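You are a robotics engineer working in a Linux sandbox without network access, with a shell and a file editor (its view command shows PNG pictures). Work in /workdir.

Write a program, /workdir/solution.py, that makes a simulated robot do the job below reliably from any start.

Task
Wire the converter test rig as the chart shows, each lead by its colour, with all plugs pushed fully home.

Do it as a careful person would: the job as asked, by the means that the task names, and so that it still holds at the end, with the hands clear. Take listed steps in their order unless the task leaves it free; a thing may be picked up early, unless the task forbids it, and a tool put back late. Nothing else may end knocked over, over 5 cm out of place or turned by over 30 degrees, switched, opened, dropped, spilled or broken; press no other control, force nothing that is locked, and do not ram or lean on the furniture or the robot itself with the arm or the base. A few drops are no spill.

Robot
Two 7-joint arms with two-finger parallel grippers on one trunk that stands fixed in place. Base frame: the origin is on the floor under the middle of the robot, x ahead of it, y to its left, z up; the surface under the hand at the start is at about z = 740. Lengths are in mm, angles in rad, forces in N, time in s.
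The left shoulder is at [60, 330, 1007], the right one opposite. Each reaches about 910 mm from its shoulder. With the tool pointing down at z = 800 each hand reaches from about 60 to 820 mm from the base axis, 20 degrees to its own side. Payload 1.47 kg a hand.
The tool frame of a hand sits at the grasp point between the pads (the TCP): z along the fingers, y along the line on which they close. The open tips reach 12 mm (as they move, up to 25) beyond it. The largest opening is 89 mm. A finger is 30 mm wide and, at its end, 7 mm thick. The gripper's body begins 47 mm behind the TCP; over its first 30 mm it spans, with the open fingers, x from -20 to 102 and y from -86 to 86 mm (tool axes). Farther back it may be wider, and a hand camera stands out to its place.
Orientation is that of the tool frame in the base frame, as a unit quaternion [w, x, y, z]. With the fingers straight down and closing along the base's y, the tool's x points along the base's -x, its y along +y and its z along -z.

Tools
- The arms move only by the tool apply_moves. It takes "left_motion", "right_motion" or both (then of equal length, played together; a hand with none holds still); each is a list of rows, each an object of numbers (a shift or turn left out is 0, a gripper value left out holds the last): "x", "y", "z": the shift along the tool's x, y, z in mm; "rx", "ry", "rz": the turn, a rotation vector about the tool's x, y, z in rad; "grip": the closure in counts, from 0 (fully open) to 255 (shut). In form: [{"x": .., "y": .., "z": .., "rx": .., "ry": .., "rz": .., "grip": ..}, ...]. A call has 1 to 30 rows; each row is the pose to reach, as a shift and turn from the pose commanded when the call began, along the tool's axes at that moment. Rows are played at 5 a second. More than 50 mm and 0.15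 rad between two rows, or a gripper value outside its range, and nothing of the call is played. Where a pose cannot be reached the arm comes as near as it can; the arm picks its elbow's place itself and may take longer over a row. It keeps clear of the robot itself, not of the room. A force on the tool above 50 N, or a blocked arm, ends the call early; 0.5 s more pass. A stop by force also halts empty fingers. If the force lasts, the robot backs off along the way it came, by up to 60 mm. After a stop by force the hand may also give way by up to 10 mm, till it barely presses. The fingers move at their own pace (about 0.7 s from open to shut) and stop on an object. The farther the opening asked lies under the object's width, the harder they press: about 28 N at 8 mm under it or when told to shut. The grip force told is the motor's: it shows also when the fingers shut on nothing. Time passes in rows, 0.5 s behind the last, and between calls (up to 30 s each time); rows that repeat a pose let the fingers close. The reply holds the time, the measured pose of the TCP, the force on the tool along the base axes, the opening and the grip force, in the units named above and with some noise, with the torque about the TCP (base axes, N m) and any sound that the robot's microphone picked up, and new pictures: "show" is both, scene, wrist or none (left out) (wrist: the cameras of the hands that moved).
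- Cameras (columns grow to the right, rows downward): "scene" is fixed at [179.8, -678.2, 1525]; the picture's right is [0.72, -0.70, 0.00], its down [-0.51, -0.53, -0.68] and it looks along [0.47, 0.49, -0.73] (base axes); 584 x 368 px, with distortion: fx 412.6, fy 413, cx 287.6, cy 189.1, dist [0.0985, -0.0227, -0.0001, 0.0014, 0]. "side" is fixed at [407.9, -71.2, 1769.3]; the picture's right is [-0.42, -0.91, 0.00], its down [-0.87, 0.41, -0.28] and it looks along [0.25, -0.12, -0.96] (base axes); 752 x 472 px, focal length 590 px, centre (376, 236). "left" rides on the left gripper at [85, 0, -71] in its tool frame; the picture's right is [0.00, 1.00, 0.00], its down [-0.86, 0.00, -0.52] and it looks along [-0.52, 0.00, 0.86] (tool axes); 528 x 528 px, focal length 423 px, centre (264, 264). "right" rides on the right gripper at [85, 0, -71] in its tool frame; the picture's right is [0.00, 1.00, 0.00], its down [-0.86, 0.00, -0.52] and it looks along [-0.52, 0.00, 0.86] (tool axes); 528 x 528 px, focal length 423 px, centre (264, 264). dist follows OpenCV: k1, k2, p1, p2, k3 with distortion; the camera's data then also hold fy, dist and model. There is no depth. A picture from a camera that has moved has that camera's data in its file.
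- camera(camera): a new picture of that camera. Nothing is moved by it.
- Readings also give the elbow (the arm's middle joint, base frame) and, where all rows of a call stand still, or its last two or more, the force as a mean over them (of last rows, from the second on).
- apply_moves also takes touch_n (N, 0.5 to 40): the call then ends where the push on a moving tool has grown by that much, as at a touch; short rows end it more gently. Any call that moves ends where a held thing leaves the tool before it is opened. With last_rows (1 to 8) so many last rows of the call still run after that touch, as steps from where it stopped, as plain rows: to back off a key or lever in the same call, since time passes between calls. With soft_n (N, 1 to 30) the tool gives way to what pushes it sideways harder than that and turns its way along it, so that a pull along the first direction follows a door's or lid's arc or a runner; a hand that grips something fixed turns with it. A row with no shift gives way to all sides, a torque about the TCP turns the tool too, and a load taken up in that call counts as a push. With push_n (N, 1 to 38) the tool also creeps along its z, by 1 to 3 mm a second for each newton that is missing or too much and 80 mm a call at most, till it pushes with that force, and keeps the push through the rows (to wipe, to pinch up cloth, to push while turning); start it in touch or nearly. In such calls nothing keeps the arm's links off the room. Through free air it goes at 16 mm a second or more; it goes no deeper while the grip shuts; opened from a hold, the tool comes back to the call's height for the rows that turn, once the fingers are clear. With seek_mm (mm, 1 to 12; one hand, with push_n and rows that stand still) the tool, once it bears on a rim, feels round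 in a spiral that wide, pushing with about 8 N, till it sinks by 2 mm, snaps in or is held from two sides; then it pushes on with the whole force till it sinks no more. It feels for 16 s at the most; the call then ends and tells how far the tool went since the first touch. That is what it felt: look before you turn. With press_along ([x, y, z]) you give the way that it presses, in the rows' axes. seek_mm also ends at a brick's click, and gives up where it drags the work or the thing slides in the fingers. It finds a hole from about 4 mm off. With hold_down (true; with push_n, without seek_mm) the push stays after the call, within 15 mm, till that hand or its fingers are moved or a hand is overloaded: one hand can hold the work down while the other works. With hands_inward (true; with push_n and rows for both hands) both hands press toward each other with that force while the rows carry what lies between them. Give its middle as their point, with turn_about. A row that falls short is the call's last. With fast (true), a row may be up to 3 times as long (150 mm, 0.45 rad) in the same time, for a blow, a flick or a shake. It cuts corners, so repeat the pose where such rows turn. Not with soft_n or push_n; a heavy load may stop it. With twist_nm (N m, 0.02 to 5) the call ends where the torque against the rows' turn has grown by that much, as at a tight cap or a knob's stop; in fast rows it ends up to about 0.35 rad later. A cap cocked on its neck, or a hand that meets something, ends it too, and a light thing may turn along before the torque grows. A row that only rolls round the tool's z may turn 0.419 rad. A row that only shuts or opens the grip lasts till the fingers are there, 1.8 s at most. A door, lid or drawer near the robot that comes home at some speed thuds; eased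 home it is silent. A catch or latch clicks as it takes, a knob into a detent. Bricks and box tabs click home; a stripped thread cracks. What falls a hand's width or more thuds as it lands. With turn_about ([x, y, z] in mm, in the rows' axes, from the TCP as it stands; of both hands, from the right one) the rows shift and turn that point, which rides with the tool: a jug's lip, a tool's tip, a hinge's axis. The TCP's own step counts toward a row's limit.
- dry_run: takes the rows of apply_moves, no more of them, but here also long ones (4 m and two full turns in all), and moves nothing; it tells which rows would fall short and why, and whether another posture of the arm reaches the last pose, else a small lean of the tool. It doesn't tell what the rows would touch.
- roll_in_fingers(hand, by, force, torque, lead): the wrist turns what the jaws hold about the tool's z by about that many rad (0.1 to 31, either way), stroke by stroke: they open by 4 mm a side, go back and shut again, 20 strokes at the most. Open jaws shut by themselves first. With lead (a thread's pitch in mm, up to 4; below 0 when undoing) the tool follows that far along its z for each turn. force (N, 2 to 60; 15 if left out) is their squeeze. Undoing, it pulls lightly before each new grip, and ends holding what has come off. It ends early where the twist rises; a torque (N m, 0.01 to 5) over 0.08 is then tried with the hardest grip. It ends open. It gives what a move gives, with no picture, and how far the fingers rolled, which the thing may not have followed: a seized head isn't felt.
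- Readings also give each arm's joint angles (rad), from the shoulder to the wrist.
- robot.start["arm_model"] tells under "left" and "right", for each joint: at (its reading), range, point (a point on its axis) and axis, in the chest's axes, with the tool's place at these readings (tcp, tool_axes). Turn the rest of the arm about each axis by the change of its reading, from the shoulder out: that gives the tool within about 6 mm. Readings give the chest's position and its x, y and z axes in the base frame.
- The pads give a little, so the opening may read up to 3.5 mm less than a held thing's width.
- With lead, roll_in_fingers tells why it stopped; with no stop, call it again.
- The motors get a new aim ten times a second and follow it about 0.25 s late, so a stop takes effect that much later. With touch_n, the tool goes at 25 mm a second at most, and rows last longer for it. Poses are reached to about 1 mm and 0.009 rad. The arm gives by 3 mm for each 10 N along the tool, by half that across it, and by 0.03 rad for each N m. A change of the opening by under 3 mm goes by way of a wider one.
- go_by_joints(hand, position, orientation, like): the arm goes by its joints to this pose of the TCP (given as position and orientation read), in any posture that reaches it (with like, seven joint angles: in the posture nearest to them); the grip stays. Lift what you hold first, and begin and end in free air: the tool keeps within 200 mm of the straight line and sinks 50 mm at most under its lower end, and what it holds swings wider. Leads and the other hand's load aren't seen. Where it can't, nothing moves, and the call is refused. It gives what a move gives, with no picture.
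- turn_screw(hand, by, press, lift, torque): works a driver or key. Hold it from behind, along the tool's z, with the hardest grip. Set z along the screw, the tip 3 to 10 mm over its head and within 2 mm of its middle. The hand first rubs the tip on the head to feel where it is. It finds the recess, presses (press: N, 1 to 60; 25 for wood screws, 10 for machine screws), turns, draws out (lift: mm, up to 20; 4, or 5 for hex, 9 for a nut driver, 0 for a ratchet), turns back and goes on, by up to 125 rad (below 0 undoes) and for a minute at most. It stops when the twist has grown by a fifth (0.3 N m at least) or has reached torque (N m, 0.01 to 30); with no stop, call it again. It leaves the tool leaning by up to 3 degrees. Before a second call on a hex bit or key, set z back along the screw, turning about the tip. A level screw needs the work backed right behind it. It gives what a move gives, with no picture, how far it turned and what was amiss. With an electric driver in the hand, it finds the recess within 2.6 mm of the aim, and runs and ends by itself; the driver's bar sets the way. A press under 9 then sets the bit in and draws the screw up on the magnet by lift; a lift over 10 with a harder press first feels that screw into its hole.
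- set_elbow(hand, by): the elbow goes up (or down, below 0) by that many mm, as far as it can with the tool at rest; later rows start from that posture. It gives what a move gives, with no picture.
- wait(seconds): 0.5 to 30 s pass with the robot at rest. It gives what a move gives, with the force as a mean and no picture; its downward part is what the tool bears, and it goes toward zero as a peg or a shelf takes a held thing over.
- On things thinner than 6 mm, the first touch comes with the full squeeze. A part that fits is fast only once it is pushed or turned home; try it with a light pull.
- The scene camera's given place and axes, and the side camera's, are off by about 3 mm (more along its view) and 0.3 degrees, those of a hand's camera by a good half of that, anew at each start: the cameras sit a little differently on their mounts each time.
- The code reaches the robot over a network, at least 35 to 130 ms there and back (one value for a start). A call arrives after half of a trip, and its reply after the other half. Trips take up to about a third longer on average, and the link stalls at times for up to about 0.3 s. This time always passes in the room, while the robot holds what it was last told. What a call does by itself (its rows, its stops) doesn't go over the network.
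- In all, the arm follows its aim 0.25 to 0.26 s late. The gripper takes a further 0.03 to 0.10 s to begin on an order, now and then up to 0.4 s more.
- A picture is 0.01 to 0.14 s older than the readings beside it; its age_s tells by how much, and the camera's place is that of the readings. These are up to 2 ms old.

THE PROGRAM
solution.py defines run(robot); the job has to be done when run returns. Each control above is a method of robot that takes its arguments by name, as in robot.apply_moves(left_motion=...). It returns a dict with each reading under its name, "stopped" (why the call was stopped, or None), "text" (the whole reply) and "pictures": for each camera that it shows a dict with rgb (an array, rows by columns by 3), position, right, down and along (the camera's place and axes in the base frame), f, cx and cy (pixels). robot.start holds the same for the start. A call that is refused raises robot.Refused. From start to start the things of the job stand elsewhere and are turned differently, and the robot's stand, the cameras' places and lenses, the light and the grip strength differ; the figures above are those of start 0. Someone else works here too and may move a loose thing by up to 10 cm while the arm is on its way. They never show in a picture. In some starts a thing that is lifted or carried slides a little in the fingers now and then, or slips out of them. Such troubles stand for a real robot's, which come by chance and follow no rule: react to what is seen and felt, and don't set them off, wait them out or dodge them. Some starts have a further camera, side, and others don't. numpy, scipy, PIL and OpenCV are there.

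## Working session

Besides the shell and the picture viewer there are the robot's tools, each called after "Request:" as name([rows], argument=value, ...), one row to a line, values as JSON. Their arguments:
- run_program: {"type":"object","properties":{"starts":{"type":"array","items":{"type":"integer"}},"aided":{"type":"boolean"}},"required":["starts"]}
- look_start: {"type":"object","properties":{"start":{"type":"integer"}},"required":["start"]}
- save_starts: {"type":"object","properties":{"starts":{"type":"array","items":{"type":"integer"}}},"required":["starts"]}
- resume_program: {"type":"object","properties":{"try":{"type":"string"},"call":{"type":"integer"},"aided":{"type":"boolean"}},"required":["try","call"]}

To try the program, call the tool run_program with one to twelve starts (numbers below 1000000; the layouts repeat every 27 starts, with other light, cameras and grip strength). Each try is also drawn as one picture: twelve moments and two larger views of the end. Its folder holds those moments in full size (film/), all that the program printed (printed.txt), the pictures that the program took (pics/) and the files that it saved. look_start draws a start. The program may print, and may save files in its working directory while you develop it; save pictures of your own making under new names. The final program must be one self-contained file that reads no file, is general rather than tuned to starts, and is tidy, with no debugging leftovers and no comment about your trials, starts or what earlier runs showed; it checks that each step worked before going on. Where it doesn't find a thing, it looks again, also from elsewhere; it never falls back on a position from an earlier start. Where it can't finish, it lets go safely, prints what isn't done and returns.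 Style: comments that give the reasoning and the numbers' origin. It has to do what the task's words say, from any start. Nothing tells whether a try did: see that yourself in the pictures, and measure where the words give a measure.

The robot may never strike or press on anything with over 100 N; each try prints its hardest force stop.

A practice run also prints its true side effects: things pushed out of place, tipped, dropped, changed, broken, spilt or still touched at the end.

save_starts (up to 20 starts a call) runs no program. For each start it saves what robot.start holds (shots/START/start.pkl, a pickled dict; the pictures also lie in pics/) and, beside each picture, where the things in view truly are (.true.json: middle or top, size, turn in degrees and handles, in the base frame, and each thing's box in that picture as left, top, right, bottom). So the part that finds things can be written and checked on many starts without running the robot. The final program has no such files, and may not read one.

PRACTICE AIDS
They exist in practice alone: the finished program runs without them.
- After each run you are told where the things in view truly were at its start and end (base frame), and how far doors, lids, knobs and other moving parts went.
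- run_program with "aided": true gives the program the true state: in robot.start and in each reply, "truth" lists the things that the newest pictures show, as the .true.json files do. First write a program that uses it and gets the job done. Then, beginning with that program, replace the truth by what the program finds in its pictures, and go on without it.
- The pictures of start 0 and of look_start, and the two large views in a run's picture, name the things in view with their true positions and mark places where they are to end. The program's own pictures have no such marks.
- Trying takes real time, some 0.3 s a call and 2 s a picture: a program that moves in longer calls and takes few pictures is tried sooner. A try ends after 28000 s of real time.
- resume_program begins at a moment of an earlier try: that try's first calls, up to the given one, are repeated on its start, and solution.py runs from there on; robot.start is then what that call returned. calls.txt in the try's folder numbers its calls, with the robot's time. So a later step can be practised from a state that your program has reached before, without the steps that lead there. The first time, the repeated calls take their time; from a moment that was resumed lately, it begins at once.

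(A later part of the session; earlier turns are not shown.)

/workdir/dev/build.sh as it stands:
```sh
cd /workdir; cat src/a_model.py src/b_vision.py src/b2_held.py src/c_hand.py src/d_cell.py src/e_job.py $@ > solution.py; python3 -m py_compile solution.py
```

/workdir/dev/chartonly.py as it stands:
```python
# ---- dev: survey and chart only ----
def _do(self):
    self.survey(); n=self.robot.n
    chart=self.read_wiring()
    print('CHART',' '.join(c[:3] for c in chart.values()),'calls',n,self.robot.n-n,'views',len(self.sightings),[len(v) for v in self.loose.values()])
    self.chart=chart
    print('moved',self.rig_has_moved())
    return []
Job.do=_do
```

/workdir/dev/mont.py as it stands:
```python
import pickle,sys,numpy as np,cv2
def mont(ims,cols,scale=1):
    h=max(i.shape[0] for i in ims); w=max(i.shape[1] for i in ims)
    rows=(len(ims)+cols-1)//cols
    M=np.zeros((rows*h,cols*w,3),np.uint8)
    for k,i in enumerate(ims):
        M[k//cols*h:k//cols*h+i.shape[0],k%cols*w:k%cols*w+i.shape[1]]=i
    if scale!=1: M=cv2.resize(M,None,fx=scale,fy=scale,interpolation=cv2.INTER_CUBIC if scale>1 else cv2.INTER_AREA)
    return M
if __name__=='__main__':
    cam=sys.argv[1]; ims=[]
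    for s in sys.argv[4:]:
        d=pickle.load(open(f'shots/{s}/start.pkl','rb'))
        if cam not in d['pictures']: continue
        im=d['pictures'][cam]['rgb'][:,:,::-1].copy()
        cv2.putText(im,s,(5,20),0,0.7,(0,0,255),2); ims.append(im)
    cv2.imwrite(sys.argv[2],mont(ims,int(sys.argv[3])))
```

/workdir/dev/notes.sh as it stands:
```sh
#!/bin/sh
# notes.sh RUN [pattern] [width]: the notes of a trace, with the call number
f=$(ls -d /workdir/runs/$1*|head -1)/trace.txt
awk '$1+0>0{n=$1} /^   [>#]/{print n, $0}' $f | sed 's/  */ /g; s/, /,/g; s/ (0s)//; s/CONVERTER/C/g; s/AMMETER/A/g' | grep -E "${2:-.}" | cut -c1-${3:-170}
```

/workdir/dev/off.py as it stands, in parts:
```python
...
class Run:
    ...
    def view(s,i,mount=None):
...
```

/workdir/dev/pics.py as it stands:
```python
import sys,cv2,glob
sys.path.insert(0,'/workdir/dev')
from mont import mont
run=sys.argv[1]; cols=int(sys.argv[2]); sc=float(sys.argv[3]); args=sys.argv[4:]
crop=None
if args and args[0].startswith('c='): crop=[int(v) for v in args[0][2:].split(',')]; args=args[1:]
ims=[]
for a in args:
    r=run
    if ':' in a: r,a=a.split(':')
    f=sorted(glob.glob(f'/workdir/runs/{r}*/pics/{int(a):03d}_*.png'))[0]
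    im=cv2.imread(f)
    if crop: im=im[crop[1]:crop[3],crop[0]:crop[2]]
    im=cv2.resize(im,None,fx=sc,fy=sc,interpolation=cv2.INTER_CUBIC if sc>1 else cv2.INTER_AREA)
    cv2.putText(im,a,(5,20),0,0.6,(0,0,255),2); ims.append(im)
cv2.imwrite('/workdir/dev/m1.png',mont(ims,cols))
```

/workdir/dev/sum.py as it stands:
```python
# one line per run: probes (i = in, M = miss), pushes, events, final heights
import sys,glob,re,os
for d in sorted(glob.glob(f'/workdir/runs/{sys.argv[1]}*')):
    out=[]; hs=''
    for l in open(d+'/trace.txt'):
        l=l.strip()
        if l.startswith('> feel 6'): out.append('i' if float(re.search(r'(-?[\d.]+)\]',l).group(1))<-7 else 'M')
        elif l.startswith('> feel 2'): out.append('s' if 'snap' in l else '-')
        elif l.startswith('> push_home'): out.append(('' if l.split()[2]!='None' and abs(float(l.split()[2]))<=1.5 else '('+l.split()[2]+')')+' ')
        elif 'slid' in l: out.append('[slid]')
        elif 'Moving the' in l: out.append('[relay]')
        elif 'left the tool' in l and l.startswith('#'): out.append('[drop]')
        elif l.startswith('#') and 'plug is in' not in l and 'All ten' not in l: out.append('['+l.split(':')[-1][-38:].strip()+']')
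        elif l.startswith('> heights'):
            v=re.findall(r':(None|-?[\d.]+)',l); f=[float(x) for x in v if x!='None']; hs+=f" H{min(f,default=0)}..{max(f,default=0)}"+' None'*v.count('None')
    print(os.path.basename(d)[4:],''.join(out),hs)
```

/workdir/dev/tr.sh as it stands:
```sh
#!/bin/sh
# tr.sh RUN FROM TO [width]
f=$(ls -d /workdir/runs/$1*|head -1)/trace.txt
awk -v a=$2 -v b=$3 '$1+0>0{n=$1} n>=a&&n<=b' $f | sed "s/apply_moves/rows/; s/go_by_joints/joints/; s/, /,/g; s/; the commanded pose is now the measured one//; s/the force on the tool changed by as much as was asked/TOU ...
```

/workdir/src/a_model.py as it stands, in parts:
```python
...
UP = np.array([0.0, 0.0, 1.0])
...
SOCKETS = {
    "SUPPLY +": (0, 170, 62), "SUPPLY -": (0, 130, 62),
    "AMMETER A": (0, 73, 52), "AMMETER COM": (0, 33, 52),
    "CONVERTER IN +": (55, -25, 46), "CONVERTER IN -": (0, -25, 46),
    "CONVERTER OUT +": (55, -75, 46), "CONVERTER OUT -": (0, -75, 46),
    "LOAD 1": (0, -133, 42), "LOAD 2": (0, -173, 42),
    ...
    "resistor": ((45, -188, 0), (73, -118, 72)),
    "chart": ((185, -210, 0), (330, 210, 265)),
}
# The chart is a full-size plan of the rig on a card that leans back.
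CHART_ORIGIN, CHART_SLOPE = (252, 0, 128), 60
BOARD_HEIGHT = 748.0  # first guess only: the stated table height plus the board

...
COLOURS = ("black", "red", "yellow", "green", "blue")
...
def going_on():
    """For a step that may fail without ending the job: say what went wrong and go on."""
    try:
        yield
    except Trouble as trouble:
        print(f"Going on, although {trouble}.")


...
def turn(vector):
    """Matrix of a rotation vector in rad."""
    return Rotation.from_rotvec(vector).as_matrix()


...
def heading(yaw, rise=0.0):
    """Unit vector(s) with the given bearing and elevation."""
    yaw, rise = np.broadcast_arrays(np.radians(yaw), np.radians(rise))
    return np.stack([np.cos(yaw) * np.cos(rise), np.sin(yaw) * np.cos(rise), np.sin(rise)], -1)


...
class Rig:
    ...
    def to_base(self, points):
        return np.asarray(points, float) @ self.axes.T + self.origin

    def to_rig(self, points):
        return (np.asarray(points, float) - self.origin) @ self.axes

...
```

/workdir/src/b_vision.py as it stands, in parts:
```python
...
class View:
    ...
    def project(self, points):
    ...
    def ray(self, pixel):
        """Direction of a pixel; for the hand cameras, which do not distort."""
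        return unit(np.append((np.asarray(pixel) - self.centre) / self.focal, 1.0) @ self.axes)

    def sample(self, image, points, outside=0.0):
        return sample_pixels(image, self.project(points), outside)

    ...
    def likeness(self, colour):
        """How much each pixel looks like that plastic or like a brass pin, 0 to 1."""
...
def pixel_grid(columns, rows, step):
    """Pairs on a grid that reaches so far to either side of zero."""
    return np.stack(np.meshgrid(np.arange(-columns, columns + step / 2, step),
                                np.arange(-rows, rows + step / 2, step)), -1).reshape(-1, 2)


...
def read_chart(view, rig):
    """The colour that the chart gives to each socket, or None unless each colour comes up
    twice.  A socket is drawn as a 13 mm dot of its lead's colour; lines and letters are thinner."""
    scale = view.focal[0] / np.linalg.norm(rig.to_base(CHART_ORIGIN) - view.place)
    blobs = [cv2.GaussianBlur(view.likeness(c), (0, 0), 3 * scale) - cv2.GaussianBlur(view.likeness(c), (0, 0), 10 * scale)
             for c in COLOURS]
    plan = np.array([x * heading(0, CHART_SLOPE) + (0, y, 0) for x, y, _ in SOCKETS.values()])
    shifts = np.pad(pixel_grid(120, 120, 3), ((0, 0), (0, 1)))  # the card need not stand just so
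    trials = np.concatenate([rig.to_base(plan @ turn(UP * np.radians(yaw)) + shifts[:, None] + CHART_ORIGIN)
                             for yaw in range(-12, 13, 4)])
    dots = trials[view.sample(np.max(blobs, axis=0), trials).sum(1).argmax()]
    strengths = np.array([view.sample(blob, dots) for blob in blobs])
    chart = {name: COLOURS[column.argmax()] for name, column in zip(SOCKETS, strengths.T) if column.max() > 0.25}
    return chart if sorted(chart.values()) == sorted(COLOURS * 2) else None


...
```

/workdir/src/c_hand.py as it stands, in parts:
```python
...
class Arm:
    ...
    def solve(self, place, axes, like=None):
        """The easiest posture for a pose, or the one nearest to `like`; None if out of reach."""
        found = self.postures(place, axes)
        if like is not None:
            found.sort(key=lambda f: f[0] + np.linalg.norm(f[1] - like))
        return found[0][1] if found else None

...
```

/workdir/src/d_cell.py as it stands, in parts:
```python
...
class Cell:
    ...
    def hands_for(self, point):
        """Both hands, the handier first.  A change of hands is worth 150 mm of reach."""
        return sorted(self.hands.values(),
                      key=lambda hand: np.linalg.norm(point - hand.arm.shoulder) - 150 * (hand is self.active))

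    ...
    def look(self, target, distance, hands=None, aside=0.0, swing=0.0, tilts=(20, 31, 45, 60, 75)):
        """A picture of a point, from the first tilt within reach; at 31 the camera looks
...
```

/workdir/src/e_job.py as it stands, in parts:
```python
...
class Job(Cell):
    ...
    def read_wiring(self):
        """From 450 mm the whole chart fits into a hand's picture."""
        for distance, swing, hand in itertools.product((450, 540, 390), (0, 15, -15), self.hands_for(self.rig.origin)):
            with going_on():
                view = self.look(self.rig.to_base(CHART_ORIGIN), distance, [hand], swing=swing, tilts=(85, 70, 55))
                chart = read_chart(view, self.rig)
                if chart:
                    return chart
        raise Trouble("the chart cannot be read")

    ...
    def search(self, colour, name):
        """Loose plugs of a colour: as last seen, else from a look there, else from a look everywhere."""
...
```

```bash
cd /workdir/dev && cat > t18.py <<'E'
from off import *
import sys,time
def dots_px(view, rig):
    scale = view.focal[0] / np.linalg.norm(rig.to_base(CHART_ORIGIN) - view.place)
    blobs = [cv2.GaussianBlur(view.likeness(c), (0, 0), 3 * scale) - cv2.GaussianBlur(view.likeness(c), (0, 0), 10 * scale)
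             for c in COLOURS]
    plan = np.array([x * heading(0, CHART_SLOPE) + (0, y, 0) for x, y, _ in SOCKETS.values()])
    shifts = np.pad(pixel_grid(120, 300, 3), ((0, 0), (0, 1)))
    trials = np.concatenate([rig.to_base(plan @ turn(UP * np.radians(yaw)) + shifts[:, None] + CHART_ORIGIN) for yaw in range(-16,17,4)])
    B=np.max(blobs,axis=0)
    px=view.project(trials[view.sample(B, trials).sum(1).argmax()])
    out=[]
    for p in px:
        x,y=np.round(p).astype(int)
        if not(12<x<515 and 12<y<515): out.append(None); continue
        w=B[y-9:y+10,x-9:x+10]; m=np.maximum(w-0.7*w.max(),0)
        if w.max()<0.45: out.append(None); continue
        gy,gx=np.mgrid[-9:10,-9:10]; out.append(np.array([x+(m*gx).sum()/m.sum(),y+(m*gy).sum()/m.sum()]))
    return out
for name in ('013_start10','013_start11','013_start7'):
    R=Run(name)
    n0=int(re.search(r'calls (\d+)',open(R.dir+'/printed.txt').read()).group(1)) if 'calls' in open(R.dir+'/printed.txt').read() else 36
    rays=[[] for _ in SOCKETS]
    for i in [i for i in R.pics if R.pics[i][4]>n0]:
        v=R.view(i)
        if v.rig.to_rig(v.place)[2]<300: continue
        for k,p in enumerate(dots_px(v,v.rig)):
            if p is not None: rays[k].append((v.place,v.ray(p)))
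    print(name,v.rig.origin,v.rig.yaw)
    for k,rs in enumerate(rays):
        if len(rs)<2: continue
        A=sum(np.eye(3)-np.outer(d,d) for _,d in rs); b=sum((np.eye(3)-np.outer(d,d))@p for p,d in rs)
        X=np.linalg.solve(A,b); err=max(np.linalg.norm(np.cross(X-p,d)) for p,d in rs)
        print('  ',list(SOCKETS)[k][-6:],len(rs),X.round(1),round(err,1))
E
python3 t18.py
```

```text
013_start10 [ 660.37 -133.18  748.1 ] -5.745341104337232
   PPLY + 5 [941.1 152.7 864.1] 1.2
   PPLY - 10 [944.4 116.4 862.4] 2.9
   ETER A 16 [944.1  58.6 862.9] 3.3
   ER COM 18 [944.4  17.3 863.4] 3.3
   R IN + 18 [971.2 -40.9 913.6] 3.0
   R IN - 18 [943.1 -41.6 864.2] 3.0
    OUT + 18 [971.3 -92.7 913.8] 3.0
    OUT - 18 [942.8 -92.5 864.5] 2.9
   LOAD 1 18 [ 942.8 -151.   865.2] 2.8
   LOAD 2 18 [ 942.6 -192.   865.1] 2.8
013_start11 [ 718.28 -289.74  748.32] -1.2566543896236948
   PPLY + 3 [965.7 -88.1 867.4] 0.1
   PPLY - 3 [ 965.6 -128.4  867.3] 0.1
   ETER A 3 [ 965.6 -185.9  867.4] 0.1
   ER COM 3 [ 965.8 -226.8  867.6] 0.2
   R IN + 3 [ 993.8 -284.3  916.3] 0.1
   R IN - 3 [ 965.3 -284.8  867.8] 0.2
    OUT + 3 [ 993.2 -335.7  916.5] 0.1
    OUT - 3 [ 965.3 -335.3  867.6] 0.1
   LOAD 1 3 [ 965.6 -393.5  867.8] 0.2
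   LOAD 2 3 [ 964.8 -434.   867.9] 0.1
013_start7 [ 657.67 -240.04  748.09] -0.5509704631867637
   PPLY + 2 [ 931.7 -179.4  867.3] 0.0
   PPLY - 2 [ 931.4 -219.7  867.2] 0.1
   ETER A 2 [ 930.5 -277.2  867.5] 0.0
   ER COM 2 [ 929.8 -318.   868.1] 0.0
   R IN + 2 [ 958.4 -376.2  915.9] 0.1
   R IN - 2 [ 929.5 -376.   867.7] 0.0
    OUT + 2 [ 955.4 -426.6  917.1] 0.2
    OUT - 2 [ 928.4 -426.3  867.7] 0.1
   LOAD 1 2 [ 929.2 -485.   867.3] 0.0
```

```bash
cd /workdir && cat > dev/sub.py <<'E'
def sub(path, pairs):
    s=open('/workdir/'+path).read()
    for a,b in pairs:
        assert s.count(a)==1,(path,a,s.count(a))
        s=s.replace(a,b)
    open('/workdir/'+path,'w').write(s)
E
cd dev && python3 - <<'E'
from sub import sub
sub('src/a_model.py',[
('''    "chart": ((185, -210, 0), (330, 210, 265)),
}
# The chart is a full-size plan of the rig on a card that leans back.
CHART_ORIGIN, CHART_SLOPE = (252, 0, 128), 60
''','''    "chart": ((155, -380, 0), (350, 380, 265)),  # all the room in which it may stand
}
# The chart is a full-size plan of the rig on a card that leans back, somewhere behind it.
CHART_ORIGIN, CHART_SLOPE = (260, 0, 119), 60
''')])
sub('src/b_vision.py',[
('''    """The colour that the chart gives to each socket, or None unless each colour comes up
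    twice.  A socket is drawn as a 13 mm dot of its lead's colour; lines and letters are thinner."""''',
'''    """Where the chart stands and the colour that it gives to each socket; the latter is
    None unless each colour comes up twice.  A socket is drawn as a 13 mm dot of its
    lead's colour, while lines and letters are much thinner."""'''),
('''pixel_grid(120, 120, 3), ((0, 0), (0, 1)))  # the card need not stand just so''','''pixel_grid(90, 300, 3), ((0, 0), (0, 1)))'''),
('''for yaw in range(-12, 13, 4)])''','''for yaw in range(-15, 16, 3)])'''),
('''    return chart if sorted(chart.values()) == sorted(COLOURS * 2) else None''','''    return dots.mean(0), chart if sorted(chart.values()) == sorted(COLOURS * 2) else None'''),
])
sub('src/e_job.py',[
('''        """From 450 mm the whole chart fits into a hand's picture."""
        for distance, swing, hand in itertools.product((450, 540, 390), (0, 15, -15), self.hands_for(self.rig.origin)):
            with going_on():
                view = self.look(self.rig.to_base(CHART_ORIGIN), distance, [hand], swing=swing, tilts=(85, 70, 55))
                chart = read_chart(view, self.rig)
''','''        """Read the chart; each look aims at where the last one found the most of it."""
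        target = self.rig.to_base(CHART_ORIGIN)
        for swing, distance in itertools.product((0, 15, -15), (500, 450, 400)):
            with going_on():
                target, chart = read_chart(self.look(target, distance, swing=swing, tilts=(85, 70, 55)), self.rig)
''')])
E
cd ..; sh dev/build.sh dev/trace.py dev/chartonly.py; cd dev; sed -i 's/pixel_grid(120, 300, 3)/pixel_grid(90, 300, 3)/; s/range(-16,17,4)/range(-15,16,3)/' t17.py; python3 t17.py; sed -n 1,40p t15.py
```

```text
start10 46 [  6. 144.] -6 bla bla red yel yel bla gre blu gre blu  [0.   0.   0.61 0.64 0.64 0.65 0.65 0.66 0.63 0.61] 0.4s
start10 56 [  6. 141.] -6 red bla red yel yel bla gre blu gre blu  [0.58 0.57 0.59 0.62 0.61 0.61 0.63 0.63 0.63 0.66] 0.3s
start10 67 [  6. 147.] -6 bla bla red yel yel bla gre blu gre blu  [0.   0.   0.66 0.67 0.64 0.67 0.61 0.65 0.61 0.58] 0.3s
start10 75 [  6. 141.] -6 red bla red yel yel bla gre blu gre blu  [0.44 0.47 0.53 0.57 0.6  0.59 0.6  0.61 0.63 0.66] 0.3s
start7 48 [  15. -108.] 0 red bla red yel yel bla gre blu gre bla  [0.62 0.63 0.66 0.67 0.66 0.65 0.63 0.64 0.62 0.  ] 0.2s
start7 59 [  12. -108.] 0 red bla red yel yel bla gre blu gre blu  [0.63 0.62 0.62 0.6  0.54 0.55 0.46 0.51 0.47 0.43] 0.2s
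start11 51 [-12.  36.] 0 red bla red yel yel bla gre blu gre blu  [0.46 0.52 0.63 0.66 0.65 0.66 0.63 0.65 0.62 0.61] 0.2s
start11 62 [-12.  36.] 0 red bla red yel yel bla gre blu gre blu  [0.57 0.62 0.65 0.64 0.65 0.62 0.57 0.59 0.54 0.5 ] 0.2s
start11 73 [-12.  36.] -3 red bla red yel yel bla gre blu gre blu  [0.53 0.56 0.63 0.65 0.66 0.66 0.64 0.63 0.55 0.48] 0.3s
start8 49 [ 0. 30.] 0 red bla red yel yel bla gre blu gre blu  [0.56 0.6  0.65 0.66 0.64 0.65 0.61 0.64 0.62 0.61] 0.2s
start14 50 [ 9. 39.] -6 red bla red yel yel bla gre blu gre blu  [0.64 0.65 0.65 0.65 0.65 0.62 0.61 0.62 0.6  0.55] 0.2s
start38 50 [-15.  36.] 0 red bla red yel yel bla gre blu gre blu  [0.64 0.67 0.67 0.66 0.64 0.6  0.59 0.62 0.58 0.59] 0.2s
from off import *
import truth,time
W={c:set(n) for c,n in WIRING.items()}
res=[]
for s in range(40):
    d,pl,o,yaw,R=truth.load(s); rig=Rig(o+[0,0,0],np.degrees(yaw)); r=''
    for cam in('scene','side'):
        if cam in d['pictures']:
            v=View(d['pictures'][cam],cam); v.balance(rig,v.white); t=time.time(); w=read_chart(v,rig)
            r+='n' if w is None else 'y' if {c:set(n) for c,n in w.items()}==W else 'X'
    res.append(r)
print(' '.join(res),time.time()-t,rig.origin)
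```

```bash
cd /workdir && sh dev/build.sh dev/trace.py
```

```text
(no output)
```

Request:
run_program(starts=[7,8,10,12,13,15,16,18])

```text
start 7: the program ran to its end; ended at 436 s after 322 calls; force stops 0; side effects: none; picture: runs/014_start7/film.png
truly, at the start (base frame, mm): red patch lead middle [649.0, 20.0, 751.0]; red banana plug middle [555.0, 1.0, 754.0], turned -94.0 degrees; red banana plug middle [556.0, 41.0, 754.0], turned 90.0 degrees; yellow patch lead middle [532.0, -223.0, 751.0]; yellow banana plug middle [514.0, -129.0, 754.0], turned 176.0 degrees; yellow banana plug middle [554.0, -130.0, 754.0], turned 3.0 degrees; black patch lead middle [650.0, 105.0, 750.0]; black banana plug middle [536.0, 86.0, 754.0], turned -91.0 degrees; black banana plug middle [537.0, 126.0, 754.0], turned 90.0 degrees; green patch lead middle [645.0, -499.0, 751.0]; green banana plug middle [551.0, -519.0, 754.0], turned -97.0 degrees; green banana plug middle [551.0, -479.0, 754.0], turned 95.0 degrees; blue patch lead middle [649.0, -585.0, 751.0]; blue banana plug middle [550.0, -604.0, 754.0], turned -92.0 degrees; blue banana plug middle [550.0, -564.0, 754.0], turned -91.0 degrees; test rig kit board middle [633.0, -240.0, 744.0], turned -91.0 degrees
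truly, at the end (base frame, mm): red patch lead middle [662.0, -90.0, 841.0]; red banana plug middle [660.0, -70.0, 821.0], turned -14.0 degrees; red banana plug middle [659.0, -167.0, 811.0], turned -63.0 degrees; yellow patch lead middle [712.0, -233.0, 892.0]; yellow banana plug middle [713.0, -266.0, 805.0], turned 73.0 degrees; yellow banana plug middle [658.0, -207.0, 810.0], turned 4.0 degrees; black patch lead middle [643.0, -158.0, 821.0]; black banana plug middle [659.0, -110.0, 821.0], turned 4.0 degrees; black banana plug middle [658.0, -265.0, 805.0], turned -68.0 degrees; green patch lead middle [711.0, -370.0, 869.0]; green banana plug middle [712.0, -316.0, 805.0], turned 25.0 degrees; green banana plug middle [657.0, -373.0, 801.0], turned 7.0 degrees; blue patch lead middle [693.0, -369.0, 876.0]; blue banana plug middle [658.0, -315.0, 805.0], turned 59.0 degrees; blue banana plug middle [657.0, -413.0, 801.0], turned 11.0 degrees; test rig kit board middle [633.0, -240.0, 744.0], turned -91.0 degrees
The yellow plug is in AMMETER COM.
The yellow plug is in CONVERTER IN +.
The green plug is in LOAD 1.
The green plug is in CONVERTER OUT +.
The black plug is in SUPPLY -.
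The black plug is in CONVERTER IN -.
The red plug is in SUPPLY +.
The red plug is in AMMETER A.
The blue plug is in LOAD 2.
The blue plug is in CONVERTER OUT -.
All ten plugs are home.

start 8: the program ran to its end; ended at 466 s after 330 calls; force stops 0; side effects: none; picture: runs/014_start8/film.png
truly, at the start (base frame, mm): red patch lead middle [697.0, 76.0, 751.0]; red banana plug middle [603.0, 55.0, 754.0], turned -92.0 degrees; red banana plug middle [603.0, 95.0, 754.0], turned 92.0 degrees; yellow patch lead middle [585.0, -170.0, 751.0]; yellow banana plug middle [565.0, -76.0, 754.0], turned 177.0 degrees; yellow banana plug middle [605.0, -76.0, 754.0], turned 4.0 degrees; black patch lead middle [696.0, 161.0, 750.0]; black banana plug middle [582.0, 140.0, 754.0], turned -90.0 degrees; black banana plug middle [582.0, 179.0, 754.0], turned 91.0 degrees; green patch lead middle [704.0, -443.0, 751.0]; green banana plug middle [610.0, -465.0, 754.0], turned -96.0 degrees; green banana plug middle [610.0, -425.0, 754.0], turned 96.0 degrees; blue patch lead middle [710.0, -529.0, 751.0]; blue banana plug middle [611.0, -550.0, 754.0], turned -91.0 degrees; blue banana plug middle [611.0, -510.0, 754.0], turned -90.0 degrees
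truly, at the end (base frame, mm): red patch lead middle [705.0, -34.0, 839.0]; red banana plug middle [709.0, -14.0, 821.0], turned -13.0 degrees; red banana plug middle [710.0, -111.0, 811.0], turned -53.0 degrees; yellow patch lead middle [765.0, -175.0, 892.0]; yellow banana plug middle [767.0, -208.0, 805.0], turned 75.0 degrees; yellow banana plug middle [711.0, -151.0, 811.0], turned -1.0 degrees; black patch lead middle [693.0, -103.0, 820.0]; black banana plug middle [710.0, -54.0, 821.0], turned 3.0 degrees; black banana plug middle [712.0, -209.0, 805.0], turned -46.0 degrees; green patch lead middle [764.0, -312.0, 873.0]; green banana plug middle [767.0, -258.0, 805.0], turned 29.0 degrees; green banana plug middle [713.0, -317.0, 801.0], turned 4.0 degrees; blue patch lead middle [746.0, -312.0, 879.0]; blue banana plug middle [713.0, -259.0, 805.0], turned 60.0 degrees; blue banana plug middle [714.0, -357.0, 801.0], turned 7.0 degrees
The yellow plug is in AMMETER COM.
The yellow plug is in CONVERTER IN +.
The green plug is in LOAD 1.
The green plug is in CONVERTER OUT +.
The black plug is in SUPPLY -.
The black plug is in CONVERTER IN -.
The red plug is in SUPPLY +.
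The red plug is in AMMETER A.
The blue plug is in LOAD 2.
The blue plug is in CONVERTER OUT -.
All ten plugs are home.

start 10: the program ran to its end; ended at 496 s after 346 calls; force stops 0; side effects: none; picture: runs/014_start10/film.png
truly, at the start (base frame, mm): red patch lead middle [676.0, 126.0, 751.0]; red banana plug middle [581.0, 116.0, 754.0], turned -99.0 degrees; red banana plug middle [586.0, 156.0, 754.0], turned 85.0 degrees; yellow patch lead middle [537.0, -104.0, 751.0]; yellow banana plug middle [527.0, -9.0, 754.0], turned 171.0 degrees; yellow banana plug middle [567.0, -13.0, 754.0], turned -3.0 degrees; black patch lead middle [686.0, 211.0, 750.0]; black banana plug middle [570.0, 203.0, 754.0], turned -97.0 degrees; black banana plug middle [575.0, 243.0, 754.0], turned 84.0 degrees; green patch lead middle [622.0, -390.0, 751.0]; green banana plug middle [527.0, -401.0, 754.0], turned -103.0 degrees; green banana plug middle [531.0, -361.0, 754.0], turned 89.0 degrees; blue patch lead middle [619.0, -475.0, 751.0]; blue banana plug middle [518.0, -485.0, 754.0], turned -97.0 degrees; blue banana plug middle [522.0, -445.0, 754.0], turned -97.0 degrees; test rig kit board middle [635.0, -131.0, 744.0], turned -96.0 degrees
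truly, at the end (base frame, mm): red patch lead middle [671.0, 20.0, 842.0]; red banana plug middle [678.0, 36.0, 821.0], turned -18.0 degrees; red banana plug middle [668.0, -61.0, 811.0], turned -57.0 degrees; yellow patch lead middle [728.0, -119.0, 876.0]; yellow banana plug middle [712.0, -164.0, 805.0], turned 46.0 degrees; yellow banana plug middle [664.0, -100.0, 810.0], turned -5.0 degrees; black patch lead middle [651.0, -51.0, 819.0]; black banana plug middle [674.0, -4.0, 821.0], turned -4.0 degrees; black banana plug middle [658.0, -158.0, 805.0], turned -59.0 degrees; green patch lead middle [699.0, -267.0, 872.0]; green banana plug middle [707.0, -214.0, 804.0], turned 20.0 degrees; green banana plug middle [647.0, -266.0, 801.0], turned 4.0 degrees; blue patch lead middle [680.0, -265.0, 879.0]; blue banana plug middle [653.0, -208.0, 805.0], turned 39.0 degrees; blue banana plug middle [642.0, -305.0, 801.0], turned 6.0 degrees
The yellow plug is in AMMETER COM.
The yellow plug is in CONVERTER IN +.
The green plug is in LOAD 1.
The green plug is in CONVERTER OUT +.
The black plug is in SUPPLY -.
The black plug is in CONVERTER IN -.
The red plug is in SUPPLY +.
The red plug is in AMMETER A.
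The blue plug is in LOAD 2.
The blue plug is in CONVERTER OUT -.
All ten plugs are home.

start 12: the program ran to its end; ended at 477 s after 322 calls; force stops 0; side effects: none; picture: runs/014_start12/film.png
truly, at the start (base frame, mm): red patch lead middle [685.0, 132.0, 751.0]; red banana plug middle [593.0, 109.0, 754.0], turned -91.0 degrees; red banana plug middle [591.0, 149.0, 754.0], turned 93.0 degrees; yellow patch lead middle [579.0, -116.0, 751.0]; yellow banana plug middle [557.0, -23.0, 754.0], turned 179.0 degrees; yellow banana plug middle [597.0, -22.0, 754.0], turned 5.0 degrees; black patch lead middle [683.0, 217.0, 750.0]; black banana plug middle [570.0, 193.0, 754.0], turned -89.0 degrees; black banana plug middle [569.0, 233.0, 754.0], turned 92.0 degrees; green patch lead middle [703.0, -387.0, 751.0]; green banana plug middle [610.0, -411.0, 754.0], turned -95.0 degrees; green banana plug middle [609.0, -371.0, 754.0], turned 97.0 degrees; blue patch lead middle [711.0, -472.0, 751.0]; blue banana plug middle [613.0, -496.0, 754.0], turned -89.0 degrees; blue banana plug middle [612.0, -456.0, 754.0], turned -89.0 degrees
truly, at the end (base frame, mm): red patch lead middle [695.0, 26.0, 844.0]; red banana plug middle [700.0, 42.0, 821.0], turned -10.0 degrees; red banana plug middle [703.0, -55.0, 811.0], turned -45.0 degrees; yellow patch lead middle [770.0, -104.0, 876.0]; yellow banana plug middle [761.0, -151.0, 805.0], turned 62.0 degrees; yellow banana plug middle [704.0, -94.0, 811.0], turned -6.0 degrees; black patch lead middle [685.0, -47.0, 821.0]; black banana plug middle [701.0, 2.0, 821.0], turned -4.0 degrees; black banana plug middle [706.0, -152.0, 805.0], turned -42.0 degrees; green patch lead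 middle [763.0, -255.0, 870.0]; green banana plug middle [763.0, -201.0, 805.0], turned 28.0 degrees; green banana plug middle [710.0, -260.0, 801.0], turned 16.0 degrees; blue patch lead middle [742.0, -255.0, 879.0]; blue banana plug middle [708.0, -202.0, 805.0], turned 50.0 degrees; blue banana plug middle [711.0, -300.0, 801.0], turned 8.0 degrees
The yellow plug is in AMMETER COM.
The yellow plug is in CONVERTER IN +.
The green plug is in LOAD 1.
The green plug is in CONVERTER OUT +.
The black plug is in SUPPLY -.
The black plug is in CONVERTER IN -.
The red plug is in SUPPLY +.
The red plug is in AMMETER A.
The blue plug is in LOAD 2.
The blue plug is in CONVERTER OUT -.
All ten plugs are home.

start 13: the program ran to its end; ended at 477 s after 322 calls; force stops 0; side effects: none; picture: runs/014_start13/film.png
truly, at the start (base frame, mm): red patch lead middle [673.0, 36.0, 751.0]; red banana plug middle [578.0, 23.0, 754.0], turned -98.0 degrees; red banana plug middle [581.0, 63.0, 754.0], turned 87.0 degrees; yellow patch lead middle [540.0, -198.0, 751.0]; yellow banana plug middle [528.0, -104.0, 754.0], turned 172.0 degrees; yellow banana plug middle [568.0, -107.0, 754.0], turned -1.0 degrees; black patch lead middle [679.0, 121.0, 750.0]; black banana plug middle [564.0, 110.0, 754.0], turned -95.0 degrees; black banana plug middle [567.0, 149.0, 754.0], turned 86.0 degrees; green patch lead middle [634.0, -482.0, 751.0]; green banana plug middle [539.0, -495.0, 754.0], turned -101.0 degrees; green banana plug middle [542.0, -455.0, 754.0], turned 91.0 degrees; blue patch lead middle [633.0, -567.0, 751.0]; blue banana plug middle [533.0, -580.0, 754.0], turned -96.0 degrees; blue banana plug middle [536.0, -540.0, 754.0], turned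 -95.0 degrees
truly, at the end (base frame, mm): red patch lead middle [671.0, -73.0, 840.0]; red banana plug middle [677.0, -54.0, 821.0], turned -16.0 degrees; red banana plug middle [670.0, -151.0, 811.0], turned -58.0 degrees; yellow patch lead middle [719.0, -220.0, 892.0]; yellow banana plug middle [717.0, -253.0, 805.0], turned 65.0 degrees; yellow banana plug middle [667.0, -191.0, 811.0], turned -2.0 degrees; black patch lead middle [653.0, -142.0, 820.0]; black banana plug middle [674.0, -94.0, 821.0], turned -9.0 degrees; black banana plug middle [663.0, -249.0, 805.0], turned -48.0 degrees; green patch lead middle [708.0, -357.0, 870.0]; green banana plug middle [714.0, -303.0, 805.0], turned 23.0 degrees; green banana plug middle [655.0, -356.0, 801.0], turned 6.0 degrees; blue patch lead middle [690.0, -355.0, 877.0]; blue banana plug middle [659.0, -299.0, 805.0], turned 44.0 degrees; blue banana plug middle [652.0, -396.0, 801.0], turned 9.0 degrees; test rig kit board middle [639.0, -222.0, 744.0], turned -94.0 degrees
The yellow plug is in AMMETER COM.
The yellow plug is in CONVERTER IN +.
The green plug is in LOAD 1.
The green plug is in CONVERTER OUT +.
The black plug is in SUPPLY -.
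The black plug is in CONVERTER IN -.
The red plug is in SUPPLY +.
The red plug is in AMMETER A.
The blue plug is in LOAD 2.
The blue plug is in CONVERTER OUT -.
All ten plugs are home.

start 15: the program ran to its end; ended at 518 s after 366 calls; force stops 0; side effects: none; picture: runs/014_start15/film.png
truly, at the start (base frame, mm): red patch lead middle [637.0, 106.0, 751.0]; red banana plug middle [545.0, 79.0, 754.0], turned -89.0 degrees; red banana plug middle [542.0, 119.0, 754.0], turned 95.0 degrees; yellow patch lead middle [542.0, -146.0, 751.0]; yellow banana plug middle [515.0, -54.0, 754.0], turned -179.0 degrees; yellow banana plug middle [555.0, -51.0, 754.0], turned 8.0 degrees; black patch lead middle [631.0, 191.0, 750.0]; black banana plug middle [519.0, 162.0, 754.0], turned -86.0 degrees; black banana plug middle [516.0, 202.0, 754.0], turned 95.0 degrees; green patch lead middle [678.0, -411.0, 751.0]; green banana plug middle [587.0, -439.0, 754.0], turned -92.0 degrees; green banana plug middle [583.0, -399.0, 754.0], turned 100.0 degrees; blue patch lead middle [690.0, -496.0, 751.0]; blue banana plug middle [593.0, -524.0, 754.0], turned -87.0 degrees; blue banana plug middle [590.0, -484.0, 754.0], turned -86.0 degrees; test rig kit board middle [644.0, -154.0, 744.0], turned -85.0 degrees
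truly, at the end (base frame, mm): red patch lead middle [654.0, -2.0, 842.0]; red banana plug middle [656.0, 18.0, 821.0], turned -8.0 degrees; red banana plug middle [663.0, -79.0, 811.0], turned -49.0 degrees; yellow patch lead middle [733.0, -125.0, 875.0]; yellow banana plug middle [726.0, -172.0, 805.0], turned 65.0 degrees; yellow banana plug middle [666.0, -119.0, 811.0], turned -7.0 degrees; black patch lead middle [645.0, -72.0, 824.0]; black banana plug middle [659.0, -22.0, 821.0], turned 6.0 degrees; black banana plug middle [671.0, -177.0, 805.0], turned -40.0 degrees; green patch lead middle [732.0, -277.0, 871.0]; green banana plug middle [730.0, -222.0, 805.0], turned 29.0 degrees; green banana plug middle [680.0, -284.0, 801.0], turned 12.0 degrees; blue patch lead middle [714.0, -277.0, 878.0]; blue banana plug middle [675.0, -227.0, 805.0], turned 54.0 degrees; blue banana plug middle [683.0, -324.0, 801.0], turned 16.0 degrees
The yellow plug is in AMMETER COM.
The yellow plug is in CONVERTER IN +.
The green plug is in LOAD 1.
The green plug is in CONVERTER OUT +.
The black plug is in SUPPLY -.
The black plug is in CONVERTER IN -.
The red plug is in SUPPLY +.
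The red plug is in AMMETER A.
The blue plug is in LOAD 2.
The blue plug is in CONVERTER OUT -.
All ten plugs are home.

start 16: the program ran to its end; ended at 719 s after 508 calls; force stops 0; side effects: none; picture: runs/014_start16/film.png
truly, at the start (base frame, mm): red patch lead middle [666.0, 111.0, 751.0]; red banana plug middle [573.0, 88.0, 754.0], turned -91.0 degrees; red banana plug middle [572.0, 128.0, 754.0], turned 93.0 degrees; yellow patch lead middle [559.0, -137.0, 751.0]; yellow banana plug middle [537.0, -44.0, 754.0], turned 178.0 degrees; yellow banana plug middle [577.0, -43.0, 754.0], turned 5.0 degrees; black patch lead middle [663.0, 195.0, 750.0]; black banana plug middle [550.0, 172.0, 754.0], turned -89.0 degrees; black banana plug middle [549.0, 212.0, 754.0], turned 92.0 degrees; green patch lead middle [682.0, -409.0, 751.0]; green banana plug middle [589.0, -432.0, 754.0], turned -95.0 degrees; green banana plug middle [588.0, -392.0, 754.0], turned 97.0 degrees; blue patch lead middle [690.0, -494.0, 751.0]; blue banana plug middle [592.0, -517.0, 754.0], turned -90.0 degrees; blue banana plug middle [591.0, -477.0, 754.0], turned -89.0 degrees
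truly, at the end (base frame, mm): red patch lead middle [674.0, 4.0, 843.0]; red banana plug middle [680.0, 21.0, 821.0], turned -6.0 degrees; red banana plug middle [683.0, -76.0, 811.0], turned -43.0 degrees; yellow patch lead middle [750.0, -170.0, 820.0]; yellow banana plug middle [719.0, -259.0, 796.0], turned 89.0 degrees; yellow banana plug middle [684.0, -116.0, 811.0], turned 3.0 degrees; black patch lead middle [663.0, -69.0, 818.0]; black banana plug middle [681.0, -19.0, 820.0], turned 1.0 degrees; black banana plug middle [686.0, -174.0, 805.0], turned -35.0 degrees; green patch lead middle [742.0, -277.0, 869.0]; green banana plug middle [742.0, -222.0, 804.0], turned 28.0 degrees; green banana plug middle [689.0, -282.0, 801.0], turned 11.0 degrees; blue patch lead middle [723.0, -276.0, 878.0]; blue banana plug middle [687.0, -224.0, 804.0], turned 47.0 degrees; blue banana plug middle [691.0, -322.0, 801.0], turned 9.0 degrees
The yellow plug has slid in the fingers.
The yellow plug is in AMMETER COM.
The yellow plug has slid in the fingers.
CONVERTER IN +: the right arm refused a move: it found no way there; nothing moved.
The yellow plug has slid in the fingers.
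CONVERTER IN +: the yellow plug has not stayed in its socket.
CONVERTER IN +: the hand finds no room to take the plug.
CONVERTER IN +: the hand finds no room to take the plug.
CONVERTER IN +: the hand finds no room to take the plug.
CONVERTER IN +: the hand finds no room to take the plug.
The green plug is in LOAD 1.
The green plug is in CONVERTER OUT +.
The black plug is in SUPPLY -.
The black plug is in CONVERTER IN -.
The red plug is in SUPPLY +.
The red plug is in AMMETER A.
The blue plug is in LOAD 2.
The blue plug is in CONVERTER OUT -.
CONVERTER IN +: the hand finds no room to take the plug.
CONVERTER IN +: the hand finds no room to take the plug.
CONVERTER IN +: the hand finds no room to take the plug.
CONVERTER IN +: the hand finds no room to take the plug.
CONVERTER IN +: the hand finds no room to take the plug.
CONVERTER IN +: the hand finds no room to take the plug.
CONVERTER IN +: the hand finds no room to take the plug.
CONVERTER IN +: the hand finds no room to take the plug.
CONVERTER IN +: the hand finds no room to take the plug.
CONVERTER IN +: the hand finds no room to take the plug.
CONVERTER IN +: the hand finds no room to take the plug.
CONVERTER IN +: the hand finds no room to take the plug.
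Not done: CONVERTER IN +

start 18: the program ran to its end; ended at 499 s after 335 calls; force stops 0; side effects: none; picture: runs/014_start18/film.png
truly, at the start (base frame, mm): red patch lead middle [638.0, 40.0, 751.0]; red banana plug middle [546.0, 16.0, 754.0], turned -91.0 degrees; red banana plug middle [544.0, 56.0, 754.0], turned 93.0 degrees; yellow patch lead middle [535.0, -208.0, 751.0]; yellow banana plug middle [511.0, -116.0, 754.0], turned 179.0 degrees; yellow banana plug middle [551.0, -114.0, 754.0], turned 6.0 degrees; black patch lead middle [635.0, 125.0, 750.0]; black banana plug middle [522.0, 100.0, 754.0], turned -88.0 degrees; black banana plug middle [521.0, 140.0, 754.0], turned 93.0 degrees; green patch lead middle [662.0, -478.0, 751.0]; green banana plug middle [569.0, -503.0, 754.0], turned -94.0 degrees; green banana plug middle [567.0, -463.0, 754.0], turned 98.0 degrees; blue patch lead middle [670.0, -563.0, 751.0]; blue banana plug middle [573.0, -588.0, 754.0], turned -89.0 degrees; blue banana plug middle [571.0, -548.0, 754.0], turned -88.0 degrees; converter test rig middle [696.0, -217.0, 783.0], turned -87.0 degrees
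truly, at the end (base frame, mm): red patch lead middle [688.0, -97.0, 885.0]; red banana plug middle [654.0, -49.0, 821.0], turned -6.0 degrees; red banana plug middle [658.0, -146.0, 811.0], turned -61.0 degrees; yellow patch lead middle [717.0, -206.0, 889.0]; yellow banana plug middle [717.0, -241.0, 805.0], turned 76.0 degrees; yellow banana plug middle [660.0, -186.0, 811.0], turned 4.0 degrees; black patch lead middle [643.0, -138.0, 823.0]; black banana plug middle [655.0, -89.0, 821.0], turned 5.0 degrees; black banana plug middle [662.0, -244.0, 805.0], turned -62.0 degrees; green patch lead middle [721.0, -346.0, 868.0]; green banana plug middle [719.0, -291.0, 805.0], turned 28.0 degrees; green banana plug middle [667.0, -352.0, 801.0], turned 13.0 degrees; blue patch lead middle [703.0, -346.0, 875.0]; blue banana plug middle [665.0, -294.0, 805.0], turned 60.0 degrees; blue banana plug middle [669.0, -391.0, 800.0], turned 6.0 degrees; test rig kit board middle [636.0, -220.0, 744.0], turned -87.0 degrees
The yellow plug is in AMMETER COM.
The yellow plug is in CONVERTER IN +.
The green plug is in LOAD 1.
The green plug is in CONVERTER OUT +.
The black plug is in SUPPLY -.
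The black plug is in CONVERTER IN -.
The red plug is in SUPPLY +.
The red plug is in AMMETER A.
The blue plug is in LOAD 2.
The blue plug is in CONVERTER OUT -.
All ten plugs are home.
```

```bash
cd /workdir && python3 dev/sum.py 014 | cut -c1-220 && dev/notes.sh 014_start16 . 190 | sed -n 1,62p
```

```text
start10 i-s is is is is is is is is is   H-2.0..0.0
start12 is is is is is is is is is is   H-2.0..1.0
start13 is is is is is is is is is is   H-2.0..0.8
start15 i-s is i-s is is is is is i-s is --   H-1.0..1.5 None H-1.0..1.5
start16 [slid]is [slid][it found no way there; nothing moved.][slid]i---[low plug has not stayed in its socket.][e hand finds no room to take the plug.][e hand finds no room to take the plug.][e hand finds no room to tak
start18 is is is is is is Mi-s(-2.0) is is is   H-2.0..1.5
start7 is is is is is is is is is is   H-1.5..0.8
start8 is is is is is is is is(-2.0) i-s i-s   H-1.5..1.5
17 > calibrate None [685.18,-149.06,748.51] 1.85 [0.7,-0.2,0.2,0.2,0.9,0.3] (12s)
31 > calibrate None [684.92,-149.05,748.27] 2.06 [-0.2,-1.1,-0.1,0.8,4.3,6.3] (14s)
37 > search [P[-104.1 110.1 6. ] y90 r0 s1.00,P[-143.9 112.7 6. ] y90 r0 s0.98]
37 > plan [P[-104.1 110.1 6. ] y90 r0 s1.00,G(l c1.1 lean15 o26 plug)]
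46 > study P[-105. 109.9 6. ] y90 r0 s1.00 (13s)
46 > plan [P[-105. 109.9 6. ] y90 r0 s1.00,G(l c1.1 lean15 o26 plug)]
50 > fit_held [held[-7.9 0.5 25.4] lean15.3/0.00,[[266.7,394.6],[267.6,323.2],[266.6,404.5]]]
51 > take True (23s)
57 > carry -7.9 (17s)
58 > fit_held [held[-23.2 0. 41.5] lean4.7/-0.04,[[267.0,392.2],[267.7,320.7],[261.9,409.2]]]
58 > has_slipped True
58 # The yellow plug has slid in the fingers.
62 > fit_held [held[-7.4 0.5 25.9] lean15.4/0.01,[[267.2,392.5],[267.0,320.5],[267.6,402.2]]]
64 > carry -7.9 (6s)
65 > fit_held [held[-14.1 0.1 32.6] lean11.0/-0.03,[[267.0,392.2],[267.7,320.4],[263.0,405.3]]]
65 > has_slipped False
67 > feel 6.0 True A COM [0.7,-0.6,-11.3] 
67 > find_hole True (9s)
68 > feel 20.0 True A COM [2.1,-0.8,-17.1] snap
72 > push_home -1.5 ['snap'] (9s)
72 # The yellow plug is in A COM.
79 > search [P[-99.2 82.7 6. ] y145 r0 s1.00] (9s)
79 > plan [P[-99.2 82.7 6. ] y145 r0 s1.00,G(l c2.0 lean0F o26 MOVE)]
84 > study P[-100. 83.4 9.4] y144 r-19 s0.97 (12s)
84 > plan [P[-100. 83.4 9.4] y144 r-19 s0.97,G(r c6.3 lean15 o26 plug)]
92 > study P[-99.3 82.9 8.8] y144 r-15 s0.97 (13s)
92 > plan [P[-99.3 82.9 8.8] y144 r-15 s0.97,G(r c5.8 lean15 o26 plug)]
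96 > fit_held [held[-5.8 0.5 25.8] lean15.7/-0.01,[[261.3,387.4],[264.1,313.1],[261.6,397.3]]]
97 > take True (45s)
101 > carry 22.1 (11s)
102 > fit_held [held[-1.5 1. 20.4] lean13.1/0.02,[[262.6,392.2],[263.1,310.0],[265.9,404.4]]]
102 > has_slipped True
102 # The yellow plug has slid in the fingers.
106 > fit_held [held[-6.5 0.7 25.4] lean9.2/0.00,[[262.9,392.2],[263.1,309.7],[263.1,407.4]]]
109 # C IN +: the right arm refused a move: it found no way there; nothing moved.
113 > feel 3 True C IN - [-146.8,2.4,-39.8] 
120 > search [P[-122.8 -31.5 9.6] y165 r-17 s0.97] (8s)
120 > plan [P[-122.8 -31.5 9.6] y165 r-17 s0.97,G(r c4.2 lean15 o26 plug)]
125 > study P[-122.9 -31.3 9.4] y166 r-19 s0.97 (7s)
125 > plan [P[-122.9 -31.3 9.4] y166 r-19 s0.97,G(r c3.7 lean20 o26 plug)]
129 > fit_held [held[-7.8 0. 28.1] lean19.2/-0.04,[[259.4,384.5],[263.9,317.8],[257.5,391.5]]]
130 > take True (23s)
134 > carry 22.1 (12s)
135 > fit_held [held[-13.4 -0.4 34.4] lean17.1/-0.06,[[259.4,382.6],[263.3,319.1],[255.3,391.7]]]
135 > has_slipped True
135 # The yellow plug has slid in the fingers.
139 > fit_held [held[-14.6 -0.1 35.6] lean16.5/-0.04,[[259.4,382.6],[263.3,319.1],[257.3,392.2]]]
141 > carry 22.1 (6s)
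142 > fit_held [held[-24.6 0.5 45.6] lean8.3/0.00,[[259.0,383.6],[263.2,319.1],[263.2,398.5]]]
142 > has_slipped False
144 > feel 6.0 True C IN + [0.5,-1.0,-9.3] 
144 > find_hole True (9s)
145 > feel 20.0 True C IN + [5.0,2.0,-9.9] 
149 > feel 24.0 True C IN + [11.3,1.4,-18.8] 
153 > feel 28.0 True C IN + [15.8,2.7,-18.9] 
157 # C IN +: the yellow plug has not stayed in its socket.
165 > search [P[ 30.4 -111.3 48.5] y179 r-2 s0.94] (8s)
165 # C IN +: the hand finds no room to take the plug.
169 > search [P[ 32.4 -112. 54.9] y179 r2 s0.94] (8s)
169 # C IN +: the hand finds no room to take the plug.
177 > search [P[ 30. -111.5 49. ] y179 r-6 s0.93] (10s)
177 # C IN +: the hand finds no room to take the plug.
```

```bash
cd /workdir && dev/tr.sh 014_start16 101 111 230; dev/tr.sh 014_start16 143 157 210 | grep -v '>' ; cat dev/t11.py
```

```text
101 joints R n=0 t=149.9 p=[719,-180,869] q=[0.1,0.82,0.01,2.02,-0.3,-1.01,0.06] e=1169 w=12.1 F=[0.3,0.1,0.4]
   > carry 22.1  (11s)
102 camera right
   > fit_held [held[-1.5  1.  20.4] lean13.1/0.02,[[262.6,392.2],[263.1,310.0],[265.9,404.4]]]
   > has_slipped True  (0s)
   # The yellow plug has slid in the fingers.
103 rows R n=1 t=150.9 p=[714,-170,878] q=[0.12,0.79,0.02,2.05,-0.28,-1.0,0.06] e=1178 w=12.1 F=[0.4,-0.7,-0.7]
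104 camera right
105 rows R n=1 t=152.0 p=[724,-190,879] q=[0.07,0.8,0.01,2.02,-0.35,-0.99,0.09] e=1173 w=12.1 F=[-1.1,-0.2,0.1]
106 camera right
   > fit_held [held[-6.5  0.7 25.4] lean9.2/0.00,[[262.9,392.2],[263.1,309.7],[263.1,407.4]]]
107 joints R n=0 t=154.0 p=[704,-189,882] q=[0.3,0.56,-0.0,2.15,0.26,-0.61,-0.49] e=1228 w=12.1 F=[-0.7,0.3,0.2]
108 joints R n=0 t=155.5 p=[687,-195,884] q=[0.4,0.43,-0.06,2.09,0.78,-0.18,-1.0] e=1251 w=12.1 F=[-0.5,-0.1,-0.4]
109 joints REFUSED it found no way there; nothing moved
   # CONVERTER IN +: the right arm refused a move: it found no way there; nothing moved.
110 joints R n=0 t=157.3 p=[651,-196,861] q=[0.32,0.36,-0.08,2.08,0.56,0.26,-0.53] e=1264 w=12.1 F=[-0.3,-0.1,-0.8]
111 joints R n=0 t=158.6 p=[614,-192,836] q=[0.26,0.41,-0.06,1.95,0.31,0.66,-0.05] e=1254 w=12.1 F=[0.7,-0.6,-0.3]
143 rows R n=2 t=198.4 p=[713,-183,852] q=[0.09,0.85,0.03,2.03,-0.29,-1.03,0.0] e=1161 w=11.6 F=[0.0,0.0,-0.8]
144 rows R n=18 t=202.0 p=[713,-183,836] q=[0.09,0.9,0.03,2.01,-0.28,-1.06,-0.01] e=1147 w=11.6 F=[0.5,-0.7,1.3] {'stopped': "stopped in row 15 (right hand): TOUCH; the commanded pose now lies on the row's line
145 rows R n=17 t=204.9 p=[716,-181,835] q=[0.09,0.94,0.04,1.97,-0.28,-1.1,-0.01] e=1136 w=11.6 F=[-0.1,0.7,1.2] {'stopped': "stopped in row 12 (right hand): TOUCH; the commanded pose now lies on the row's line
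146 rows R n=2 t=206.1 p=[716,-181,834] q=[0.09,0.94,0.04,1.97,-0.28,-1.1,-0.01] e=1136 w=24.0 F=[0.3,0.0,-0.8]
147 rows R n=1 t=207.0 p=[716,-181,836] q=[0.09,0.94,0.04,1.98,-0.28,-1.1,-0.01] e=1138 w=24.0 F=[0.3,0.2,-0.6]
148 rows R n=2 t=208.2 p=[716,-181,836] q=[0.09,0.94,0.04,1.98,-0.28,-1.1,-0.01] e=1138 w=0.0 F=[0.1,0.0,-0.2]
149 rows R n=19 t=212.2 p=[720,-182,824] q=[0.08,1.01,0.04,1.92,-0.28,-1.15,-0.02] e=1117 w=0.0 F=[0.7,-0.8,2.4] {'stopped': "stopped in row 17 (right hand): TOUCH; the commanded pose now lies on the row's line
150 rows R n=2 t=213.4 p=[720,-182,824] q=[0.08,1.01,0.04,1.92,-0.28,-1.15,-0.02] e=1117 w=24.0 F=[0.1,-0.6,-1.0]
151 rows R n=1 t=214.2 p=[720,-182,826] q=[0.08,1.0,0.04,1.92,-0.28,-1.15,-0.02] e=1119 w=24.0 F=[-1.2,0.2,0.3]
152 rows R n=2 t=215.6 p=[720,-182,826] q=[0.08,1.0,0.04,1.92,-0.28,-1.15,-0.02] e=1119 w=0.0 F=[-0.5,0.5,0.6]
153 rows R n=21 t=219.2 p=[723,-181,823] q=[0.08,1.05,0.04,1.88,-0.28,-1.19,-0.03] e=1106 w=0.0 F=[-1.0,-0.6,2.1] {'stopped': "stopped in row 15 (right hand): TOUCH; the commanded pose now lies on the row's lin
154 rows R n=2 t=220.6 p=[722,-181,824] q=[0.08,1.04,0.04,1.88,-0.28,-1.18,-0.03] e=1109 w=23.9 F=[-0.6,-1.6,2.6]
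155 rows R n=3 t=221.8 p=[680,-199,831] q=[0.07,0.96,0.03,2.07,-0.29,-1.29,-0.04] e=1131 w=23.9 F=[0.5,-0.4,-0.4]
156 camera right
157 joints R n=0 t=223.9 p=[603,-229,860] q=[0.02,0.81,0.0,2.39,-0.36,-1.46,-0.05] e=1171 w=23.9 F=[-0.2,0.3,0.9]
   # CONVERTER IN +: the yellow plug has not stayed in its socket.
from off import *
# pics.py by call numbers: t11.py cols scale RUN:from-to ...
ims=[]
for a in sys.argv[3:]:
    r,rg=a.split(':'); lo,hi=map(int,(rg+'-'+rg).split('-')[:2]); R=Run(r)
    for i,p in R.pics.items():
        if lo<=p[4]<=hi:
            im=cv2.resize(cv2.imread(p[0]),None,fx=float(sys.argv[2]),fy=float(sys.argv[2]),interpolation=cv2.INTER_AREA); cv2.putText(im,f"{r[-3:]} n{p[4]} p{i}",(5,20),0,0.6,(0,0,255),2); ims.append(im)
cv2.imwrite('m1.png',mont(ims,int(sys.argv[1]))); print(len(ims))
```

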